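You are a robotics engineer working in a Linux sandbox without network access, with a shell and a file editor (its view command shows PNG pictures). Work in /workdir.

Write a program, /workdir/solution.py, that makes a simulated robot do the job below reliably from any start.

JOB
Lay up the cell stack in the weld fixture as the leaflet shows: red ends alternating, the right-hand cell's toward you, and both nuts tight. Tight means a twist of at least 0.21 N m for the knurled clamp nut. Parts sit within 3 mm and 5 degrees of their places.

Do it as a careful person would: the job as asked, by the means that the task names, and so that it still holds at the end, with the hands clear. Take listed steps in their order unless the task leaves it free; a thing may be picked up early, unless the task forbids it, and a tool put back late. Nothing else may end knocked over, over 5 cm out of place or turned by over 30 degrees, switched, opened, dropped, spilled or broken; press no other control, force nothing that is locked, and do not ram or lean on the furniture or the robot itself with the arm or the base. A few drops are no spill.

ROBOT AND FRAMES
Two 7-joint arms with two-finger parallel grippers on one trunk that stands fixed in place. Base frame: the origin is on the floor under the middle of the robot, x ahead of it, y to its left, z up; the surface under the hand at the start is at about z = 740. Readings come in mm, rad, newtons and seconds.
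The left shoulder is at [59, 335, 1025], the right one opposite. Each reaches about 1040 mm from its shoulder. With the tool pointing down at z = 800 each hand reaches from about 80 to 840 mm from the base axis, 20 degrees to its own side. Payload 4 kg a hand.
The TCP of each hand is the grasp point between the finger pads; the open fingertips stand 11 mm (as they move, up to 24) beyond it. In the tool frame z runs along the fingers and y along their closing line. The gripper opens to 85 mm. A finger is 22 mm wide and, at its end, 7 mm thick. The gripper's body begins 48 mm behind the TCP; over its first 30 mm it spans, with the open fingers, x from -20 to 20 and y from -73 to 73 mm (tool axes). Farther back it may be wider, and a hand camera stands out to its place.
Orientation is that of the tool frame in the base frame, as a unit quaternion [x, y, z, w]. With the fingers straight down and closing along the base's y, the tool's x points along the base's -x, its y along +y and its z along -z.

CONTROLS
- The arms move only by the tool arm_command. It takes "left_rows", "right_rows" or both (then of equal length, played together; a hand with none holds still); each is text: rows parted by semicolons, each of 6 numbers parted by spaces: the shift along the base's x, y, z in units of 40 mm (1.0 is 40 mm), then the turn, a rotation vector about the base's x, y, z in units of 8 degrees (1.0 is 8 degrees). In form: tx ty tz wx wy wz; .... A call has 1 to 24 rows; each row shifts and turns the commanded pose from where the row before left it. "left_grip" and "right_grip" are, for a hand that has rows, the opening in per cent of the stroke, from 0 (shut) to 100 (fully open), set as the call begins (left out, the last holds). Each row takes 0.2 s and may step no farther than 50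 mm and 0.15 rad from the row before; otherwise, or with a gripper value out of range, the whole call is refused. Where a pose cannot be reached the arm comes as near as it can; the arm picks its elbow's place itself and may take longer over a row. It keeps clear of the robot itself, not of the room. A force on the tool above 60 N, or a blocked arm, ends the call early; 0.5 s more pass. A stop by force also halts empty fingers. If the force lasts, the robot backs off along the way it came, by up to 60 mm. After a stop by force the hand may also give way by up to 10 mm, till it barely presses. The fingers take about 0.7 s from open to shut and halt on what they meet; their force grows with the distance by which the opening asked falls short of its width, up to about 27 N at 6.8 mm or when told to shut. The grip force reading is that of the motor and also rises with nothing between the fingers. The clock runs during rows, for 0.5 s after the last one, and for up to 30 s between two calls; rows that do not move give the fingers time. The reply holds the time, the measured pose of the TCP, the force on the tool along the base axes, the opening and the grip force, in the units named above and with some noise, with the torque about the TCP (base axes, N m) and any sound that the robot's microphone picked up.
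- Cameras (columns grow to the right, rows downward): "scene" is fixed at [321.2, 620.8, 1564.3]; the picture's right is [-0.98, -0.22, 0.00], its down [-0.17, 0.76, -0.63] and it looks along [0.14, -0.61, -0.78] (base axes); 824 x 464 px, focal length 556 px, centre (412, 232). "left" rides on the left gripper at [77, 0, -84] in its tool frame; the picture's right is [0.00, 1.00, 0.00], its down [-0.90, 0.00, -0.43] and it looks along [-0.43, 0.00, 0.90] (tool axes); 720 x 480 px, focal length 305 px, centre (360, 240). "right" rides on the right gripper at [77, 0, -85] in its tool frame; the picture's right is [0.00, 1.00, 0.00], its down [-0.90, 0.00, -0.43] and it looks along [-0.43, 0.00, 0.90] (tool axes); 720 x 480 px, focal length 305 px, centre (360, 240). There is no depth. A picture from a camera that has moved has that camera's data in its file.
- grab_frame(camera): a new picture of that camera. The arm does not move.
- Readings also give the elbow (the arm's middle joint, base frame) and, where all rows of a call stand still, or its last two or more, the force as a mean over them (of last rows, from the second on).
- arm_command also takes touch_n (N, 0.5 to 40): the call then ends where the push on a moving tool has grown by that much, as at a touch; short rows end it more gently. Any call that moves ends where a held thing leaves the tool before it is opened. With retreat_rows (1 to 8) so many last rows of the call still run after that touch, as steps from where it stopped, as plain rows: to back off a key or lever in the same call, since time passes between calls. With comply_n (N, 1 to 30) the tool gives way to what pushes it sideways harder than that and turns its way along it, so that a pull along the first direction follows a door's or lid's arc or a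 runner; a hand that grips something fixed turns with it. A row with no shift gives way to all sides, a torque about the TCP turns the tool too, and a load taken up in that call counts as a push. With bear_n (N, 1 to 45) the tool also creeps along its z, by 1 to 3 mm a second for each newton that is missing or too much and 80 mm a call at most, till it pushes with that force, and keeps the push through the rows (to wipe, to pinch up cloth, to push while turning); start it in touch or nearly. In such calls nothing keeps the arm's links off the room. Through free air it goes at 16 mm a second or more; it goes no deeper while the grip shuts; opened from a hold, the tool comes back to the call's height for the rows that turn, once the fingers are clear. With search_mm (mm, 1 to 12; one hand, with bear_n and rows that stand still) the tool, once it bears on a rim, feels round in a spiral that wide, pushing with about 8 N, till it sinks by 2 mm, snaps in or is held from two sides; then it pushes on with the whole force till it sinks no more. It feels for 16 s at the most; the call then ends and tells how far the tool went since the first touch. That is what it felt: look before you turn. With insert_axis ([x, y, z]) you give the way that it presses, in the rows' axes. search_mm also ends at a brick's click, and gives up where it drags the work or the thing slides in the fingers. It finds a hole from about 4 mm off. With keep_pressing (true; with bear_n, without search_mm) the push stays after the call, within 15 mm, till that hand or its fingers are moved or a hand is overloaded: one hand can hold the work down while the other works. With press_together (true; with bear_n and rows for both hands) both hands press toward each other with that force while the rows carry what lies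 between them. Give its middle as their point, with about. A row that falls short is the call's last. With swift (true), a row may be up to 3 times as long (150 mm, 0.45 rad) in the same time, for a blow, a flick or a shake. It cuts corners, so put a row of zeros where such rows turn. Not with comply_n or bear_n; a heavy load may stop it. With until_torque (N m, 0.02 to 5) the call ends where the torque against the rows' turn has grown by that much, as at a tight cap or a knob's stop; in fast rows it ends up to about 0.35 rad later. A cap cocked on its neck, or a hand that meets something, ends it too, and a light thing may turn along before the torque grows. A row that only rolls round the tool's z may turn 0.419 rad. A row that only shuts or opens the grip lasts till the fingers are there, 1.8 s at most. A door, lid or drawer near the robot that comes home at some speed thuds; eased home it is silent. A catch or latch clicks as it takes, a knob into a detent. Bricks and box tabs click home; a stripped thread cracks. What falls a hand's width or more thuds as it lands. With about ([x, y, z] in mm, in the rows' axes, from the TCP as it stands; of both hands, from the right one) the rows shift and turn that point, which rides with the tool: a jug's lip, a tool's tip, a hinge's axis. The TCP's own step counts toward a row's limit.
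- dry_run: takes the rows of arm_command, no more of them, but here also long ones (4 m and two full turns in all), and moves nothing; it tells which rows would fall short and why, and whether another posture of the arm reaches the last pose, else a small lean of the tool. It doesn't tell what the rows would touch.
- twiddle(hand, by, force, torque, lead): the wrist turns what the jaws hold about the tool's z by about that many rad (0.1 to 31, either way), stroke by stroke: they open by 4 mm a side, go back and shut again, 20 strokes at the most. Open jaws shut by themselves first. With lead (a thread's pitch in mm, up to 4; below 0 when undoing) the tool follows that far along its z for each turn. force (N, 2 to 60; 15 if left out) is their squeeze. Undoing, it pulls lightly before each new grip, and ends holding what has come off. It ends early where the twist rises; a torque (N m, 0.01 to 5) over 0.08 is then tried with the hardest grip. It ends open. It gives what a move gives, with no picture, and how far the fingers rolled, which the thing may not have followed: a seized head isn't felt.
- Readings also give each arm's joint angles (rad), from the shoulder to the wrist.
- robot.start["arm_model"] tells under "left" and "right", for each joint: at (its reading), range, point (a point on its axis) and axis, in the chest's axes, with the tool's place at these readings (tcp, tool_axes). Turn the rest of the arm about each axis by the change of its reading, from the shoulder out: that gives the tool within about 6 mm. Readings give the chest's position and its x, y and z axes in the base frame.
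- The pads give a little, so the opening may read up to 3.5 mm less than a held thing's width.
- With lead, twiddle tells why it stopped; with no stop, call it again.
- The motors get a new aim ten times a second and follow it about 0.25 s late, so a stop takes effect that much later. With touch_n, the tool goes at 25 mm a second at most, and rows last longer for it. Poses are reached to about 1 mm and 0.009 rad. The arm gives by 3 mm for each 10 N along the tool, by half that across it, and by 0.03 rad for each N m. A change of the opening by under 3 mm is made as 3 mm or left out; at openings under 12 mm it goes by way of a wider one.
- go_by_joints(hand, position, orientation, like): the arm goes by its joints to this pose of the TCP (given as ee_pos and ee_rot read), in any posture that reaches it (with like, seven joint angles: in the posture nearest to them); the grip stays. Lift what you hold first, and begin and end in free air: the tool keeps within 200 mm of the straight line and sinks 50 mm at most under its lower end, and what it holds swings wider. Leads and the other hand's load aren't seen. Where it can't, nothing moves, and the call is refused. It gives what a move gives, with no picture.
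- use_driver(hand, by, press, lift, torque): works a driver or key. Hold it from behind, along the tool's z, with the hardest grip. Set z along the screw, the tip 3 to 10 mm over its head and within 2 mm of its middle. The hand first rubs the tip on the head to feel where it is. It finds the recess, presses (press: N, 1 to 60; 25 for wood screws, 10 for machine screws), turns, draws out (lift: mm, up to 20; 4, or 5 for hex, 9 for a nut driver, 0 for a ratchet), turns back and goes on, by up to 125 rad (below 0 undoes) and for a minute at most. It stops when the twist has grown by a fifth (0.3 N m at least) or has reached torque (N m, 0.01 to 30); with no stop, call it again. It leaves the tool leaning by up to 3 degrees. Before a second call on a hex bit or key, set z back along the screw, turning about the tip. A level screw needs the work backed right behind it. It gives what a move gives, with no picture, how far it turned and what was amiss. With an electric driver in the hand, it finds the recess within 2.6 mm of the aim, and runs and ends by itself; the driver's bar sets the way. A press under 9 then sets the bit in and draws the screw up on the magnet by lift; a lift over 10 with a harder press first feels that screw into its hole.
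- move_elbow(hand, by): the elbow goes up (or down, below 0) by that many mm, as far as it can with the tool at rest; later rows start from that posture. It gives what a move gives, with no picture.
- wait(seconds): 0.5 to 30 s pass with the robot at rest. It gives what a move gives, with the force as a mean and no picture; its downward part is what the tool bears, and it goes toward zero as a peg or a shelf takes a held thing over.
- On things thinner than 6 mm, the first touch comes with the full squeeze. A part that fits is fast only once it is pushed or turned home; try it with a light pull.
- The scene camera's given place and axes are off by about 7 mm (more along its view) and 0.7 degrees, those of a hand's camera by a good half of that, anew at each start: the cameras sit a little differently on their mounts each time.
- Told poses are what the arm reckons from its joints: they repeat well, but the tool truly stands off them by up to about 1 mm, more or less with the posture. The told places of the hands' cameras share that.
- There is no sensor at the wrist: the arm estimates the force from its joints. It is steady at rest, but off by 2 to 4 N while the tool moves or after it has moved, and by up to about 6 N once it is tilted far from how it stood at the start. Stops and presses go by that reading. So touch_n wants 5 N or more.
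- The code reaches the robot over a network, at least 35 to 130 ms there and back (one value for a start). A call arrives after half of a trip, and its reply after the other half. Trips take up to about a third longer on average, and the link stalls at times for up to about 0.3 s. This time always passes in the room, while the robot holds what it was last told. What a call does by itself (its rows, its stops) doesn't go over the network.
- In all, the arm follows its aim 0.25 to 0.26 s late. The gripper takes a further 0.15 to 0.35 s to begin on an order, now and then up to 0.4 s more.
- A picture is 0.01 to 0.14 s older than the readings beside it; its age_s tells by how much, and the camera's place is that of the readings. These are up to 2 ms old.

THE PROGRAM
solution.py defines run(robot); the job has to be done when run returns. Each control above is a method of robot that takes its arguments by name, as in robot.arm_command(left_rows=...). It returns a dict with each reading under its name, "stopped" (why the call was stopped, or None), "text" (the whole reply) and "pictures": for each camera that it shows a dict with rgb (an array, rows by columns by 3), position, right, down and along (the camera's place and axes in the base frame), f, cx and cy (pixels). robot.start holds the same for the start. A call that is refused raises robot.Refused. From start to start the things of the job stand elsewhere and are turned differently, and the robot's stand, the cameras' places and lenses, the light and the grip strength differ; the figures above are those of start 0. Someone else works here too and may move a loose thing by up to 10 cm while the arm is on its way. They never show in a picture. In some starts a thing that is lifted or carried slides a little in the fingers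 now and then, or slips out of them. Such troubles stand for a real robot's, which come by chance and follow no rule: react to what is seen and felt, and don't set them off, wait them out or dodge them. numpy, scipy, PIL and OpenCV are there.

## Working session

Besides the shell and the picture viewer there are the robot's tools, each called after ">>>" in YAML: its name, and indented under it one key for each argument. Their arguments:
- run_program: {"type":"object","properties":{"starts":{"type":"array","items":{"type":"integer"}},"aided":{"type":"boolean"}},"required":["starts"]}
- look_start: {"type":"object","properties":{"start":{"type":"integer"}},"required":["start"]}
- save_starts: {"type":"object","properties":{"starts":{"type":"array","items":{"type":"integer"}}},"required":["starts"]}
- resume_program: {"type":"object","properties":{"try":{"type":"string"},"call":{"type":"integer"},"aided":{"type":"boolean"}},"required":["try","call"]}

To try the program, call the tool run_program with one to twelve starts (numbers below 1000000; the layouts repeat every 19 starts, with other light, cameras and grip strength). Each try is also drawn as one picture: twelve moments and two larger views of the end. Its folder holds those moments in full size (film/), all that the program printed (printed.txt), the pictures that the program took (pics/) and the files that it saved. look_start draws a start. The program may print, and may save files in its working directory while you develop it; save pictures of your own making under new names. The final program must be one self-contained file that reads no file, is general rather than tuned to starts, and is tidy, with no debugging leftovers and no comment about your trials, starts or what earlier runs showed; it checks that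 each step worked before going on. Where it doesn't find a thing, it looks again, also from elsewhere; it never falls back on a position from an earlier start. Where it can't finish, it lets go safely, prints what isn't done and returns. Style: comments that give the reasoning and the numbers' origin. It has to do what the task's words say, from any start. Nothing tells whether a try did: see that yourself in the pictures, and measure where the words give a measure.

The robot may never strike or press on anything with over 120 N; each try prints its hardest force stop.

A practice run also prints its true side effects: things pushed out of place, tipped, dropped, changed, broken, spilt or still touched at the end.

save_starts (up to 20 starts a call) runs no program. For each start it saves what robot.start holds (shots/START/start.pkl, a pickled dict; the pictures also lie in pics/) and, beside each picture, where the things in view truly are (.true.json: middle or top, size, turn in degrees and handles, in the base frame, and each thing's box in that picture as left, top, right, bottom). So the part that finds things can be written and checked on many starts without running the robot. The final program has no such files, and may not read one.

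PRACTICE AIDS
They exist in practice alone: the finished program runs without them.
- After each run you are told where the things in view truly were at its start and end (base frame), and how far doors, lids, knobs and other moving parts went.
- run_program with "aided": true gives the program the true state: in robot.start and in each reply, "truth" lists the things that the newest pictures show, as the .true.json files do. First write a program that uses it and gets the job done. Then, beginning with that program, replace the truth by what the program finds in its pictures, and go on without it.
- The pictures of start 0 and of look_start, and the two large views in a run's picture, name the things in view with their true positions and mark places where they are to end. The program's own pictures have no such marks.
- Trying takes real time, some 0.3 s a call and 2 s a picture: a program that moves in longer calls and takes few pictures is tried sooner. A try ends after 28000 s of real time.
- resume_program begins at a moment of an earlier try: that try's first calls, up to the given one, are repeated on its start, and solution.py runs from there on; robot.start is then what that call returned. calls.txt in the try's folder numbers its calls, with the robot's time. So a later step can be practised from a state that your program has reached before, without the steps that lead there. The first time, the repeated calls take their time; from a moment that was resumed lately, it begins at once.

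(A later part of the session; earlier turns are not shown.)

```bash
cd /workdir/dev; for s in 49; do grep -vE "hemmed|  new|  held|in hand|anchor|  seated|  fed|  hover|inspect" ../runs/033_start$s/log.txt | awk '/INJECT/{p=1} p' | cut -c1-230 | head -16; done; for s in 50 52 53; do echo == $s; awk '/INJECT drop clamp/{p=1} p' ../runs/033_start$s/log.txt | grep -E "INJECT|sighting|TROUBLE|!!|RESCUE|gripped" | cut -c1-210 | awk -v s=$s '(s!=50)||/lug/' | head -9; done
```

```text
[187 327s] INJECT drop cell 6 31
[190 332s] TROUBLE the cell slipped out of the fingers
[199 350s]   FORGET cell (681.55 285.12 745.09 | 0.40 -0.24 0.16) [0.05 0.05 0.09] False
[199 350s]   FORGET cell (681.21 226.60 745.25 | -0.02 -0.13 0.07) [0.06 0.11 0.09 0.1 ] False
[199 350s]   FORGET cell (681.34 169.42 745.49 | 0.62 -0.14 0.00) [0.07 0.08 0.1 ] False
[199 350s]   sighting cell [671.65 238.46 740.  ] 0.33 (736.15 237.50 853.56 | 89.97 0.18 -78.31) TRUTH (array([1.37, 0.12, 0.42]), 90, 34.0)
[208 398s]   sighting cell [681.23 168.93 740.  ] 0.12 (609.95 229.13 782.73 | -101.44 -0.61 -90.26) TRUTH [([691.0, 228.0, 854.0], 90, 34.0), ([682.0, 284.0, 793.0], 0, -90.0), ([682.0, 226.0, 793.0], 0, -90.0), ([682.0, 168.0, 7
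[217 439s]   sighting cell [681.11 226.61 740.  ] 0.09 (618.00 232.92 794.55 | 75.08 5.20 90.46) TRUTH (array([ 18.11,  -8.4 , -13.73]), 0, -90.0)
[250 531s]   sighting cell [630. 172. 740.] 0.14 (682.34 196.89 834.33 | 160.26 0.82 -0.85) TRUTH (array([  0.53, -12.86,   3.37]), 0, -90.0)
[259 569s]   sighting cell [666. 288. 740.] 0.1 (617.15 197.54 783.90 | 84.11 -0.17 92.14) TRUTH [([691.0, 228.0, 854.0], 90, 34.0), ([682.0, 284.0, 793.0], 0, -90.0), ([682.0, 226.0, 793.0], 0, -90.0), ([682.0, 168.0, 793.0], 0, 
[268 606s]   sighting cell [750. 192. 740.] 0.1 (679.80 230.55 809.74 | -116.63 7.68 93.04) TRUTH [([691.0, 228.0, 854.0], 90, 34.0), ([682.0, 284.0, 793.0], 0, -90.0), ([682.0, 226.0, 793.0], 0, -90.0), ([682.0, 168.0, 793.0], 0,
[299 683s]   sighting cell [622. 284. 740.] 0.14 (607.43 197.58 775.70 | 87.39 -2.17 90.41) TRUTH [([691.0, 228.0, 854.0], 90, 34.0), ([682.0, 284.0, 793.0], 0, -90.0), ([682.0, 226.0, 793.0], 0, -90.0), ([682.0, 168.0, 793.0], 0,
[308 719s]   sighting cell [650. 164. 740.] 0.11 (607.87 227.33 789.27 | 90.94 -10.39 89.69) TRUTH [([691.0, 228.0, 854.0], 90, 34.0), ([682.0, 284.0, 793.0], 0, -90.0), ([682.0, 226.0, 793.0], 0, -90.0), ([682.0, 168.0, 793.0], 0
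[317 758s]   sighting cell [742. 276. 740.] 0.11 (757.08 224.64 790.04 | -92.30 7.74 89.38) TRUTH [([691.0, 228.0, 854.0], 90, 34.0), ([682.0, 284.0, 793.0], 0, -90.0), ([682.0, 226.0, 793.0], 0, -90.0), ([682.0, 168.0, 793.0], 0,
[319 780s] cell 3 from the right RESCUE  right cost 5.0 place side [  0   0  91   0   0 180] w 26 depth 14.0 lean 12 (736.15 237.50 853.56 | 89.97 0.18 -78.31) -> (646.18 0.61 754.00 | 0.00 0.00 -179.96)
[325 795s]   way False (-1.51 5.30 -1.01 | -0.71 -0.28 -0.19) [-2.8 -3.2  3.9]
== 50
[912 2528s] INJECT drop red pole lug 10 12
[915 2534s] TROUBLE the red pole lug slipped out of the fingers
[924 2554s]   sighting red pole lug [491.99 -59.45 740.  ] 0.1 (602.45 32.15 851.62 | -179.61 7.79 179.08) TRUTH [([491.0, -75.0, 862.0], 90, -175.0)]
[959 2646s]   sighting red pole lug [ 150. -700.  740.] 0.0 (284.66 -875.32 807.09 | -86.81 -74.37 -35.41) TRUTH [([491.0, -75.0, 862.0], 90, -175.0)]
[971 2683s]   sighting red pole lug [ 150. -700.  740.] 0.0 (290.79 -708.08 861.35 | -25.37 -37.65 -155.57) TRUTH [([491.0, -75.0, 862.0], 90, -175.0)]
[980 2711s]   sighting red pole lug [ 150. -700.  740.] 0.01 (281.10 -851.43 830.97 | 124.73 -76.24 -19.25) TRUTH [([491.0, -75.0, 862.0], 90, -175.0)]
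[1011 2780s]   sighting red pole lug [ 538. -104.  740.] 0.12 (405.35 67.53 883.12 | 80.02 46.11 -146.33) TRUTH [([491.0, -75.0, 862.0], 90, -175.0)]
[1022 2826s]   sighting red pole lug [ 150. -700.  740.] 0.0 (290.27 -728.61 855.16 | 43.25 -27.75 106.65) TRUTH [([491.0, -75.0, 862.0], 90, -175.0)]
[1034 2864s]   sighting red pole lug [ 150. -700.  740.] 0.0 (235.32 -802.22 858.12 | 75.77 28.89 31.70) TRUTH [([491.0, -75.0, 862.0], 90, -175.0)]
== 52
[399 690s] INJECT drop clamp nut 1 12
[401 692s]    !! arm_command None ['heard: thud']
[402 694s]    !! arm_command None ['heard: thud']
[402 694s] TROUBLE the clamp nut slipped out of the fingers
[411 713s]   sighting clamp nut [ 440.39 -114.63  740.  ] 0.13 (383.22 -80.39 739.10 | 0.46 0.09 129.95) TRUTH (array([-1.26,  0.34,  1.15]), 0, 100.0)
[444 797s]   sighting clamp nut [634.  16. 740.] 0.13 (715.23 -148.09 751.95 | -74.05 -8.52 -90.57) TRUTH [([382.0, -80.0, 748.0], 0, 100.0)]
[453 830s]   sighting clamp nut [466.  16. 740.] 0.13 (383.35 -80.45 740.03 | -0.10 -0.03 -65.10) TRUTH (array([-1.36,  0.44,  0.22]), 0, 100.0)
[462 863s]   sighting clamp nut [310. 140. 740.] 0.12 (260.04 306.23 790.15 | -66.18 15.37 -83.20) TRUTH [([382.0, -80.0, 748.0], 0, 100.0)]
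[493 937s]   sighting clamp nut [306.  -8. 740.] 0.13 (441.83 -15.61 765.05 | 21.66 -67.67 160.28) TRUTH [([382.0, -80.0, 748.0], 0, 100.0)]
== 53
[441 733s] INJECT drop clamp nut 6 8
[443 736s]    !! arm_command None ['heard: thud']
[444 737s] TROUBLE the clamp nut slipped out of the fingers
[453 755s]   sighting clamp nut [245.45  52.8  740.  ] 0.17 (93.61 29.38 739.87 | 0.71 -0.02 119.56) TRUTH [([326.0, 46.0, 748.0], 0, -22.0)]
[467 802s]   sighting clamp nut [ 93.69  29.43 740.  ] 0.14 (286.72 40.23 855.80 | -179.06 -24.99 -153.34) TRUTH [([326.0, 46.0, 748.0], 0, -22.0)]
[504 905s]   sighting clamp nut [366. 116. 740.] 0.2 (521.55 133.98 794.81 | -90.57 -32.79 141.95) TRUTH [([326.0, 46.0, 748.0], 0, -22.0)]
[513 936s]   sighting clamp nut [516.74 127.91 740.  ] 0.04 (547.48 26.17 793.31 | -99.66 -7.51 91.37) TRUTH [([326.0, 46.0, 748.0], 0, -22.0)]
[524 969s]   sighting clamp nut [ 422. -508.  740.] 0.0 (493.70 -572.36 800.43 | -173.87 -11.27 -77.89) TRUTH [([326.0, 46.0, 748.0], 0, -22.0)]
[535 1004s]   sighting clamp nut [410. 412. 740.] 0.27 (268.93 589.42 867.67 | -157.93 -19.41 -141.01) TRUTH [([326.0, 46.0, 748.0], 0, -22.0)]
```

```bash
cd /workdir/dev; ls; wc -l p*.py; ls ../ | head -50
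```

```text
base.py
build.py
cases.pkl
cv.py
dimfit.py
dims.py
e1.py
e2.py
e3.py
e4.py
e5.py
ed.py
ed2.py
fall.py
lg.sh
lg2.sh
lib.py
lint.py
mkresume.py
mont.py
old_p20.txt
p10_core.py
p20_shape.py
p30_kinds.py
p40_view.py
p50_hand.py
p60_bench.py
p65_fallen.py
p70_plan.py
p80_job.py
p90_dbg.py
replay.py
resume_extra.py
t1.py
t10.py
t11.py
t12.py
t13.py
t14.py
t15.py
t2.py
t20.py
t21.py
t22.py
t23.py
t24.py
t25.py
t26.py
t27.py
t28.py
t29.py
t3.py
t30.py
t31.py
t32.py
t33.py
t34.py
t35.py
t36.py
t37.py
t4.py
t40.py
t41.py
t42.py
t43.py
t43b.py
t44.py
t45.py
t46.py
t47.py
t48.py
t49.py
t5.py
t50.py
t51.py
t52.py
t53.py
t54.py
t55.py
t56.py
t57.py
t58.py
t59.py
t6.py
t60.py
t61.py
t62.py
t63.py
t64.py
t65.py
t66.py
t67.py
t68.py
t7.py
t8.py
t9.py
tape.py
tp.py
v0.py
v1.py
x_drop.py
x_one.py
x_piv.py
x_post.py
    73 p10_core.py
   208 p20_shape.py
   263 p30_kinds.py
   147 p40_view.py
   242 p50_hand.py
   311 p60_bench.py
   162 p65_fallen.py
   501 p70_plan.py
   602 p80_job.py
    83 p90_dbg.py
  2592 total
bak
dev
pics
runs
shots
solution.py
start0
v
```

```bash
cd /workdir/dev; cat p80*.py
```

```text
# ---------------------------------------------------------------- the job

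class Job:
    def __init__(self, robot):
        self.robot = robot
        self.hands = [Hand(robot, 'right'), Hand(robot, 'left')]
        self.bench = Bench()
        self.steps = make_steps()
        self.places = [place for step in self.steps for place in step]
        self.fixture = None
        self.busy = None        # the hand that is out over the bench
        self.move = None        # the move that it is making
        self.in_vain = 0        # searches in a row that found nothing

    # ------------------------------------------------------------ looking round

    def park(self, hand):
        hand.travel(hand.rest, OPEN)

    def other(self, hand):
        return self.hands[hand is self.hands[0]]

    def use(self, hand):
        """Only one hand is over the bench at a time."""
        if self.busy is not hand:
            self.park(self.other(hand))
        self.busy = hand
        if hand.twisted:
            self.park(hand)

    def look(self, hand, target, height, yaw, lean=0.0):
        """A picture of a point. It is of use even if the arm doesn't quite get there."""
        self.use(hand)
        for more in range(0, 200, 30):
            T = hand.overlooking(target, height + more, yaw, lean)
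            if not self.bench.of(LEAFLET) or clearance([T], (OPEN,), solids(self.bench.others())) > 8:
                break
        with contextlib.suppress(Trouble):
            hand.travel(T, OPEN)
        return hand.picture()

    def spot_fixture(self, views):
        """The fixture's rough pose from these pictures, or else from new ones of the bench."""
        stations = [(hand, np.array([x, 150 * hand.sign, BENCH_Z])) for x in (550, 400, 700) for hand in self.hands]
        while True:
            found = [one for view in views for one in guesses(view, FIXTURE, BENCH_Z, np.arange(-28, 29, 4), 1)]
            log('spot', [(round(s, 2), show(T)) for s, T in found])  # dbg
            if found:
                return max(found, key=lambda one: one[0])[1]
            if not stations:
                raise Trouble('the weld fixture is not to be seen')
            views = [self.look(*stations.pop(0), 380, 0)]

    def calibrate(self, hand, T):
        """Measures a hand's camera against the fixture, seen from three sides. A right fit
        meets about 0.7 of the edges."""
        for turn in (0, 15, 30):
            views = [self.look(hand, carry(T, (0, 0, 30)), 260, hand.sign * (yaw + turn), lean)
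                     for yaw, lean in ((5, 15), (90, 0), (180, -20))]
            errors, T, quality = calibrate(views, self.spot_fixture(views[::-1][:1 + turn]))
            log('calibrated', hand.side, errors, quality, show(T))  # dbg
            if quality > 0.5:
                break
        else:
            raise Trouble('the weld fixture could not be measured')
        if self.fixture is None:
            self.fixture = Thing(FIXTURE, pose((*T[:2, 3], BENCH_Z), yaw_of(T)), loose=False)
            self.bench.things.append(self.fixture)
        hand.errors = np.r_[errors, self.fixture.pose[:3, 3] - T[:3, 3]]
        for view in views:
            view.correct(hand.errors)
        return views

    def sweep(self, hand, turn=0):
        """Pictures of a hand's half of the bench: behind the fixture, the rack, and the front."""
        s, middle = hand.sign, self.fixture.pose[:3, 3]
        back, front = ((200, 420), (420, 170)) if s > 0 else ((0, -260), (-290, -60))
        stations = [((120, y, 0), 320, 180 - turn, -22) for y in back] + [((40, 270 * s, 50), 290, 5 + turn, 0)]
        stations += [((-150, y, 0), 320, 5 + turn, -8) for y in front]
        return [self.look(hand, middle + at, height, s * yaw, lean) for at, height, yaw, lean in stations]

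    def survey(self):
        T = self.spot_fixture([View(self.robot.start['pictures'][hand.side], OPEN, hand.errors) for hand in self.hands])
        views = []
        for hand in self.hands:
            views += self.calibrate(hand, T) + self.sweep(hand)
            T = self.fixture.pose
        self.bench.take_in(views)
        for rack in RACKS:
            self.bench.add_rack(rack, views)
        self.bench.find_leaflet()
        for hand in self.hands:
            hand.far_x = T[0, 3] + 120
        for kind in self.bench.missing():
            self.search(kind)

    def search_round(self, kind, near):
        """Looks at a spot from four sides for a missing thing, standing or fallen. A true sighting
        of a fallen one scores 0.3 to 0.6, others up to 0.2; one far off the spot is looked at again.
        After searches in vain, it looks from other sides and tries for weaker sightings too."""
        for last in (False, True):
            hand = min(self.hands, key=lambda hand: norm(hand.shoulder - near) - 120 * (hand is self.busy))
            views = [self.look(hand, near, 280, hand.sign * (yaw - 15 * self.in_vain), 11) for yaw in (275, 185, 95, 5)]
            self.bench.take_in(views)
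            self.bench.find_leaflet()
            if kind not in self.bench.missing():
                return
            score, thing = fallen_sighting(views, kind, self.bench, near, 180)
            log('  sighting', kind.name, near, round(score, 2), show(thing.pose), 'TRUTH', true_near(views[-1].truth, kind, thing.pose) or true_all(views[-1].truth, kind))  # dbg
            if score > 0.26 - 0.04 * self.in_vain and (last or norm(thing.middle[:2] - near[:2]) < 70):
                self.bench.things.append(thing)
                return
            if score < 0.15:
                return
            near = np.r_[thing.middle[:2], BENCH_Z]

    def search(self, kind):
        """Looks for a missing thing where one was lost, and then all over the bench."""
        bench = self.bench
        for _ in range(3):
            if bench.lost[kind] and kind in bench.missing():
                self.search_round(kind, bench.lost[kind].pop())
        for turn in (0, 70):
            if kind in bench.missing():
                views = [view for hand in self.hands for view in self.sweep(hand, turn + 20 * self.in_vain)]
                bench.take_in(views)
                for spot in hunches(views, kind, bench):
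                    if kind in bench.missing():
                        self.search_round(kind, spot)
        bench.lost[kind].clear()

    # ------------------------------------------------------------ taking up

    def inspect(self, move):
        """Looks at a standing thing from close above, and tells whether all there is as was planned for."""
        hand, thing = move.hand, move.thing
        before, known = thing.pose, list(self.bench.things)
        yaw = hand.numbers(pick_pose(hand, move.grasp, before))[5]
        # From a little to one side, a tall thing shows its face, and with that its lean.
        aside = pose(yaw=yaw)[:3, 1] * (55 if thing.kind.height > 50 else 0)
        aside *= np.sign(aside @ (hand.shoulder - thing.top))
        thing.views = [self.look(hand, thing.top + aside, 200, yaw, min(max(move.grasp.lean, -12), 12))]
        self.bench.check(thing.views, thing, close=True)
        self.bench.take_in(thing.views)
        change = inv(before) @ thing.pose
        log('  inspect', self.bench.things == known, show(change))  # dbg
        return self.bench.things == known and norm(change[:3, 3]) < 5 and norm(turn_of(change)) < 5

    def approach(self, move):
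        """Brings the open fingers close to a thing, and measures it once more from there."""
        hand, grasp, thing = move.hand, move.grasp, move.thing
        kind, views = thing.kind, thing.views
        self.bench.stir(thing)
        hand.travel(pick_pose(hand, grasp, thing.pose) @ grasp.way[0], opening(grasp.span, PICK_PLAY))
        close = hand.picture()
        spread = (1.5, 1.5, 1.5, 1, 1, 1) if move.rescue else known_spread(kind)
        T, edges = settle([*views, close], kind, thing.pose, spread, 2.5, self.bench.others(thing))
        log('  hover', edges, round(colour_at(close, kind, T, True), 2), show(inv(thing.pose) @ T), show(T))  # dbg
        # Metal mirrors the black gripper from here, so edges have to tell: 0.4 or more are met if it is there.
        if edges[-1] < 0.22 and not move.rescue and self.bench.uncovered(close, thing).mean() > 0.7:
            raise Trouble('the %s is no longer where it was' % kind.name)
        thing.pose = move.origin = T

    def grab(self, move):
        """Feels the open fingers round a thing, and shuts them."""
        hand, grasp, thing = move.hand, move.grasp, move.thing
        tool = pick_pose(hand, grasp, thing.pose)
        way = [tool @ step for step in grasp.way]
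        hand.move(way[0] @ pose(-3 * grasp.out))
        for n, goal in enumerate(way[1:]):
            if hand.feel(goal, 15.0 if n else 7.0) and (inv(goal) @ hand.tool)[:3, 3] @ grasp.out > 2.5:
                hand.move(way[0])
                raise Trouble('the fingers met something beside the %s' % thing.kind.name)
            log('  way', bool(hand.reply['stopped']), show(inv(goal) @ hand.tool), hand.force) if move.rescue else 0  # dbg
        if grasp.sink and not hand.reply['stopped']:
            hand.feel(way[-1] @ pose(-grasp.sink * grasp.out), 5.0, 1.0)
        hand.grip(0)
        log('  gripped', hand.width, hand.reply[hand.side + '_finger_force'], hand.force, show(inv(tool) @ hand.tool))  # dbg
        # On these hard things the pads give by 1 mm at the most; a bridge may also turn between them.
        if not grasp.width - (4 if thing.kind is BRIDGE else 2) < hand.width < grasp.span + 2.5:
            self.back_out(move)
            raise Trouble('the fingers did not shut on the %s as they should' % thing.kind.name)
        hand.hold = grasp.squared(grasp.pose @ inv(thing.pose @ grasp.pick) @ hand.tool)
        hand.load, hand.held_width, thing.loose = thing, min(hand.width, grasp.width), False

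    def back_out(self, move):
        """Leaves a thing as it was, after the fingers have shut on it."""
        hand, grasp = move.hand, move.grasp
        hand.load = None
        hand.grip(opening(max(grasp.span, hand.width), PICK_PLAY))
        hand.move(hand.aim @ grasp.way[0])

    def lift(self, move):
        """A fallen thing may be caught under something, so it is lifted by feel."""
        hand, thing = move.hand, move.thing
        if not move.rescue:
            hand.move(shifted(hand.aim, 30 * Z), 10.0)
            return
        planner, start = Planner(self.hands, self.bench, thing), hand.aim
        if hand.feel(shifted(start, planner.way_out(move.grasp)), 16 + 10 * thing.kind.mass):
            hand.feel(start)
            self.back_out(move)
            thing.loose = True
            raise Trouble('the %s is caught on something' % thing.kind.name)
        note('lifted', move, hand.picture())  # dbg
        move.origin = planner.refuge(hand, move.grasp, move.origin)

    def stand_up(self, move):
        hand, arc = move.hand, rising(move.origin)
        hand.follow([hand.aim] + swung(arc, hand.hold, move.swing))
        self.let_go(move, arc[-1])

    def shove(self, thing):
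        """Pushes a thing that the fingers can't get round, if there is a way to."""
        for cost, hand, width, first, last, press in Planner(self.hands, self.bench, thing).pushes()[:12]:
            self.use(hand)
            if hand.allows([hand.aloft(first), first, last, hand.aloft(last)]):
                log('SHOVE', thing.kind.name, hand.side, round(cost, 1), width, press, hand.numbers(first), hand.numbers(last))  # dbg
                self.bench.snags.append(first)
                self.bench.stir(thing)
                hand.travel(shifted(first, 30 * Z), width)
                if press:
                    hand.feel(shifted(first, -32 * Z))
                    hand.command(hand.line(shifted(hand.aim, (last - first)[:3, 3]), 3.0), bear_n=press)
                elif not hand.feel(first):
                    hand.feel(last, 14 + 10 * thing.kind.mass)
                log('  shoved', hand.reply['stopped'], hand.numbers(hand.aim), hand.force)  # dbg
                thing.pose = shifted(thing.pose, (hand.tool - first)[:3, 3] * (1, 1, 0))
                self.bench.forget(thing)
                # Where the tool was aimed shows only once it is free again.
                hand.command(hand.line(shifted(hand.aim, 20 * Z if press else 6 * unit((first - last)[:3, 3])), 8.0))
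                hand.aim = hand.tool
                hand.move(hand.aloft(hand.aim), 15.0)
                raise Trouble('the %s had to be pushed from where it lay' % thing.kind.name)

    # ------------------------------------------------------------ handing over

    def meet(self, move):
        """Holds the thing out where the other hand can take it, and gives that hand's move."""
        giver, taker = move.hand, self.other(move.hand)
        planner = Planner(self.hands, self.bench, move.thing)
        for _, T, taking in planner.meetings(giver, giver.hold, giver.width, planner.takings(taker, move.place))[:12]:
            take, leave = T @ taking.grasp.pose, taking.goal @ taking.grasp.pose
            log('  meeting', show(T), gshow(taking.grasp), giver.numbers(T @ giver.hold), taker.numbers(take))  # dbg
            if giver.allows([giver.aloft(giver.aim), T @ giver.hold]):
                giver.travel(T @ giver.hold)
                if taker.allows([take @ pose((0, 0, -100)), take]):
                    taking.origin = planner.refuge(taker, taking.grasp, move.origin)
                    return taking
        raise Trouble('the %s could not be handed over' % move.thing.kind.name)

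    def hand_over(self, move):
        """Gives the thing to the other hand. As it may have swung in the first one, it is
        measured from there and from two places on the other's way."""
        taking = self.meet(move)
        giver, taker, thing, grasp = move.hand, taking.hand, move.thing, taking.grasp
        views, fingers = [giver.picture()], [(make_fingers(giver.width), giver.tool)]
        take = thing.pose @ grasp.pose
        aside = -60 * np.sign((inv(take) @ giver.tool @ pose((0, 0, -100)))[1, 3])
        try:
            for go, step, reach in ((taker.travel, pose((0, aside, -100)), 10), (taker.move, grasp.way[0] @ pose(10 * grasp.out), 3)):
                go(thing.pose @ grasp.pose @ step, width=grasp.width + 20)
                views.append(taker.picture())
                thing.pose, edges = tumbled_fit(views, thing.kind, thing.pose, reach, fingers)
                log('  offered', round(edges, 2), show(inv(giver.tool @ inv(giver.hold)) @ thing.pose), 'TRUTH', true_near(views[-1].truth, thing.kind, thing.pose))  # dbg
            giver.hold = inv(thing.pose) @ giver.tool
            self.grab(taking)
        except Trouble:
            self.withdraw(taker)
            raise
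        self.busy, self.move, giver.load = taker, taking, None
        giver.grip(opening(move.grasp.width, 20))
        self.withdraw(giver)
        return taking
< truncated lines 277-315 >
...e([view], anchor.kind, anchor.pose, (1, 1, 1, 0.1, 0.1, 0.2), 2, self.bench.others(anchor),
                             pose(carry(anchor.pose, (0, 0, 60 * (anchor.kind is FIXTURE)))))
        seen = T @ inv(self.fixture.pose @ pose((0, 0, CARRIER_Z * (anchor.kind is CARRIER)))) @ move.goal
        log('  anchor', round(edges, 2), show(inv(move.goal) @ seen), 'miss', show(inv(seen) @ move.thing.pose))  # dbg
        return seen

    def let_go(self, move, T, loose=True):
        """Opens the fingers from a thing that is to rest at T, and draws them off it."""
        hand, grasp = move.hand, move.grasp
        move.thing.pose, move.thing.loose, hand.load = T, loose, None
        hand.grip(opening(grasp.width, PUT_PLAY))
        hand.move(shifted(hand.aim, (grasp.depth + 10) * (T @ grasp.side)[:3, 2]), 8.0)

    def set_down(self, move, T):
        """Sets a thing on the mat, or back in its rack, and lets go when that bears it."""
        hand = move.hand
        hand.travel(shifted(T @ hand.hold, 45 * Z))
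        self.gauge(move, hand.picture())
        hand.move(shifted(T @ hand.hold, 35 * Z))
        hand.feel(shifted(T @ hand.hold, -4 * Z))
        log('  set down', show(inv(T) @ hand.tool @ inv(hand.hold)), hand.force)  # dbg
        self.let_go(move, T)

    def line_up(self, move, offset):
        """Brings the thing to just over its guides, and gives its goal as seen from there."""
        hand, entry = move.hand, move.place.entry
        # A sheet first stops where the camera sees its foot against the fixture's plain floor.
        first = (move.goal @ move.grasp.frame)[:3, :3] @ ((35, 0, 30) if move.thing.kind in SHEETS else (0, 0, 20))
        hand.travel(shifted(move.goal @ hand.hold, first + entry * Z))
        self.gauge(move, hand.picture())
        seen = shifted(move.goal, offset)
        # Small moves end up to 1 mm off, so it closes in till one ends well.
        for height in (12, 8, 5, 3):
            hand.move(shifted(seen @ hand.hold, (entry + height) * Z))
            seen = shifted(self.sight(move), offset)
            miss = inv(seen) @ move.thing.pose
            if height < 12 and norm(miss[:2, 3]) < 0.5 and tilt_of(miss) < 0.5:
                break
        return seen

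    def insert(self, move):
        """Feeds a thing into its place by feel. If it catches, it is lifted, measured again and
        tried a little to one side."""
        hand, place, kind = move.hand, move.place, move.thing.kind
        obstacles = solids(self.bench.others(move.thing))
        widths = move.grasp.width, opening(move.grasp.width, PUT_PLAY)
        for n, (dx, dy) in enumerate(((0, 0), (0, 0), (0, 0.8), (0, -0.8), (1.2, 0), (-1.2, 0), (2.5, 0), (-2.5, 0))):
            if kind in (*SHEETS, CELL) and (n in (1, 4) or n == 0 and move.rescue):
                self.witness(move)
            seen = self.line_up(move, (dx, dy, 0))
            # Beside a neighbour the fingers can't follow a cell to the floor; it slides the last bit.
            short = next((z for z in range(25) if kind is not CELL
                          or clearance([shifted(move.goal @ hand.hold, z * Z)], widths, obstacles) > 1), 25)
            hand.feel(shifted(seen @ hand.hold, (short or -3) * Z), 8.0)
            left = (inv(seen) @ hand.tool @ inv(hand.hold))[2, 3]
            log('  fed', bool(hand.reply['stopped']), 'short', short, show(inv(seen) @ hand.tool @ inv(hand.hold)), hand.force)  # dbg
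            if left < short + min(place.entry / 2, 6):
                break
            log('  CAUGHT')  # dbg
            hand.move(shifted(hand.aim, (place.entry + 20 - left) * Z), 8.0)
        else:
            raise Trouble('the %s did not go in' % place.name)
        place.move = move
        if kind is NUT:
            self.tighten(move)
        self.let_go(move, shifted(move.goal, -place.thread * Z), loose=False)

    def twiddle(self, hand, by, torque):
        """Turns a nut down, and tells whether the twist rose. The stud is M8, so 1.25 mm a turn."""
        hand.call(self.robot.twiddle, hand=hand.side, by=by, force=20, torque=torque, lead=1.25)
        hand.aim = hand.tool
        log('  twiddle', torque, hand.reply.get('fingers rolled'), hand.reply['stopped'], hand.numbers(hand.aim))  # dbg
        return bool(hand.reply['stopped'])

    def tighten(self, move):
        """Spins a nut down till it stops twice running at 0.3 N m. As the wrist's reading of a twist
        can be 0.2 N m off, it then gets a last turn up to 0.45 N m or till the pads slip."""
        hand, stops = move.hand, []
        hand.load = None
        tight = shifted(move.goal @ move.grasp.pose, -move.place.thread * Z)
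        while len(stops) < 8 and stops[-2:] != [True, True]:
            stops.append(self.twiddle(hand, 31, 0.3))
            # The open fingers go back onto the stud's axis, 3 mm up for the turns of the next call.
            level = pose(tight[:3, 3] + 3 * Z, yaw_of(hand.aim)) @ DOWN
            hand.follow([hand.aim, level, level])
        self.twiddle(hand, 1.5, 0.45)

    def press(self, move):
        """Pushes a thing that stands proud down into its guides, one finger each side of its middle."""
        hand, thing = move.hand, move.thing
        tools = [thing.pose @ pose((0, 0, thing.kind.height + fingertip(45)), yaw_of(move.grasp.side) + turn) @ DOWN
                 for turn in (90, -90)]
        tool = min(tools, key=lambda tool: strain(hand, tool, thing.kind))
        hand.travel(shifted(tool, 8 * Z), 45)
        hand.feel(shifted(tool, (move.goal[2, 3] - thing.pose[2, 3] - 4) * Z), 14.0)
        hand.move(shifted(hand.aim, 25 * Z))

    def seated(self, move):
        """Looks whether a thing sits in its place, and measures it."""
        hand, thing, place = move.hand, move.thing, move.place
        seat = min(place.seats(self.fixture.pose), key=lambda T: norm(turn_of(inv(T) @ thing.pose)))
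        self.use(hand)
        yaw = hand.numbers(move.goal @ move.grasp.pose)[5]
        thing.views = [self.look(hand, thing.top + pose(yaw=yaw)[:3, 1] * aside, 170, yaw) for aside in (-45, 45)]
        return self.bench.seated(thing, seat, place.entry + place.thread)

    def confirm(self, move):
        """Checks a thing in its place, and helps it home if it stands proud. If it doesn't get
        there, it counts as loose again."""
        place, thing = move.place, move.thing
        for attempt in range(3):
            if self.seated(move):
                thing.views = []
                return
            over = norm(thing.pose[:2, 3] - move.goal[:2, 3]) < 4
            if thing not in self.bench.things or not over or thing.kind in BUSBARS or attempt == 2:
                break
            if thing.kind is NUT:
                move.hand.travel(thing.pose @ move.grasp.pose, opening(move.grasp.width, PICK_PLAY))
                self.tighten(move)
            else:
                self.press(move)
        place.move, place.doubts, thing.loose = None, place.doubts + 1, True
        raise Trouble('the %s does not sit right' % place.name)

    # ------------------------------------------------------------ the steps

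    def choose(self, moves):
        """The cheapest of the moves that the arm's joints allow."""
        for move in sorted(moves, key=lambda move: move.cost)[:12]:
            hand, take, leave = move.hand, pick_pose(move.hand, move.grasp, move.thing.pose), move.goal @ move.grasp.pose
            self.use(hand)
            up, over = (hand.aloft(shifted(T, (CLEAR_Z - at[2, 3]) * Z)) for T, at in ((take, move.thing.pose), (leave, move.goal)))
            onward = [up, over, shifted(leave, (move.place.entry + 15 if move.place else 15) * Z), leave]
            if move.grasp.use == 'raise':
                onward = swung(rising(move.thing.pose), move.grasp.pose, move.swing)[5::5]
            if hand.allows([hand.aloft(take), take] + onward[:1 if move.relay else None]):
                return move
            log('  not allowed', hand.side, hand.numbers(take), hand.numbers(leave))  # dbg
        return None

    def best_move(self, planners, place):
        """A move in two parts takes longer, so it is weighed only where the direct ones are awkward."""
        moves = [move for planner in planners for move in planner.direct(place)]
        return (self.choose([move for move in moves if move.cost < AWKWARD])
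                or self.choose([move for move in moves if move.cost >= AWKWARD]
                               + [move for planner in planners for move in planner.indirect(place)]))

    def find(self, places):
        """Searches for what has been lost, and for what is needed next if there is none."""
        bench, kinds = self.bench, [place.kind for place in places]
        for kind in bench.missing():
            if bench.lost[kind] or kind is kinds[0] and not bench.loose(kind):
                self.search(kind)
        self.in_vain = 0 if any(map(bench.loose, kinds)) else self.in_vain + 1
        if self.in_vain:
            raise Trouble('no %s was found' % kinds[0].name)

    def adopt(self, places):
        """A thing may have dropped right into its place; then it only has to be checked there."""
        for place in places:
            for thing in self.bench.loose(place.kind):
                if place.doubts < 2 and place.guides(thing, self.fixture.pose):
                    for move in sorted(Planner(self.hands, self.bench, thing).arrivals(place), key=lambda move: move.cost):
                        log('ADOPT', place.name, show(thing.pose))  # dbg
                        place.move, thing.pose, thing.loose = move, move.goal, False
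                        self.confirm(move)
                        return True
        return False

    def plan(self, places):
        """The next move toward filling one of these places. What has fallen may be in the way of
        the rest, so it goes first if it can."""
        bench = self.bench
        planners = functools.lru_cache(None)(lambda thing: Planner(self.hands, bench, thing))
        for thing in hemmed_in(self.hands, bench, self.fixture.pose, self.places) if places[0].kind not in SMALL else ():
            place = next(place for place in self.places if place.kind is thing.kind)
            move = self.choose(planners(thing).staging(place)) or self.choose(planners(thing).clearing())
            if move:
                return move
            if thing.fallen:
                self.shove(thing)
        for fallen, place in itertools.product((True, False), places):
            move = self.best_move([planners(thing) for thing in bench.loose(place.kind) if thing.fallen == fallen], place)
            if move:
                return move
        thing = max((thing for place in places for thing in bench.loose(place.kind)), key=lambda thing: thing.fallen * thing.middle[2])
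        move = self.choose(planners(thing).clearing())
        if move:
            return move
        if thing.fallen or thing.kind not in SHEETS:
            self.shove(thing)
        bench.forget(thing)
        raise Trouble('the %s could not be taken as it lay' % thing.kind.name)

    def advance(self, places):
        """Makes one move toward filling one of these places."""
        self.find(places)
        if self.adopt(places):
            return
        move = self.move = self.plan(places)
        log(move.place.name if move.place else 'STAGE ' + move.thing.kind.name, 'RESCUE' * move.rescue, 'RELAY' * move.relay, move.hand.side, 'cost %.1f' % move.cost, gshow(move.grasp), show(move.thing.pose), '->', show(move.goal))  # dbg
        if not move.rescue and not self.inspect(move):
            return
        # The try is held against this grasp till it has succeeded, so that another is chosen next.
        self.bench.snags.append(pick_pose(move.hand, move.grasp, move.thing.pose))
        self.approach(move)
        self.grab(move)
        if move.grasp.use == 'raise':
            self.stand_up(move)
            return
        self.lift(move)
        if move.relay:
            move = self.hand_over(move)
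        if move.place:
            self.insert(move)
            self.confirm(move)
        else:
            self.set_down(move, move.goal)
        self.bench.snags.pop()

    def tidy_up(self):
        """After each move, done or not: what is still held is put down, and what has left the
        fingers, or lies and may have been stirred by them, will have to be found again."""
        hand, move, self.move = self.busy, self.move, None
        if hand.load and not hand.lost_load():
            with contextlib.suppress(Trouble):
                self.set_down(move, move.origin)
        held, hand.load = hand.load, None
        if held and not hand.lost_load():
            # The arm can't get there, so the thing is lowered onto whatever is under it.
            hand.feel(shifted(hand.aim, (BENCH_Z - hand.aim[2, 3]) * Z))
            hand.grip(opening(hand.width, PICK_PLAY))
        if held:
            held.pose = hand.tool @ inv(hand.hold)
        for thing in [thing for thing in self.bench.things if thing is held or thing.fallen and not thing.views]:
            self.bench.forget(thing)

    def work(self, step):
        """Fills the places of one step. They are all looked at again if there was trouble meanwhile,
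        and in the last step, whose parts only lie in their windows."""
        troubles, doubtful = 0, list(step) * (step is self.steps[-1])
        for _ in range(8 * len(step) + MOST_TROUBLES):
            snapshot(self)  # dbg
            places = [place for place in step if not place.move]
            if not places and not doubtful:
                return
            try:
                if places:
                    self.advance(places)
                else:
                    self.confirm(doubtful.pop().move)
            except Trouble as trouble:
                print('Trouble:', trouble)
                log('TROUBLE', trouble)  # dbg
                troubles, doubtful = troubles + 1, list(step)
            self.tidy_up()
            if troubles > MOST_TROUBLES or self.in_vain > 2:
                break
        raise Trouble('a step could not be finished')

    def do(self):
        try:
            self.survey()
            for step in self.steps:
                self.work(step)
        except Trouble as trouble:
            print('Giving up:', trouble)
        for hand in self.hands:
            with contextlib.suppress(Trouble):
                self.park(hand)
        left = [place.name for place in self.places if not place.move]
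        print('Not in place: ' + ', '.join(left) if left else 'The stack is laid up and both nuts are tight.')


MOST_TROUBLES = 15      # in one step


def run(robot):
    robot = Recorder(robot)  # dbg
    try:  # dbg
        Job(robot).do()  # dbg
    except Exception:  # dbg
        import traceback; log(traceback.format_exc()); print('CRASH')  # dbg
    finally:  # dbg
        robot.save()  # dbg
    return  # dbg
    Job(robot).do()
```

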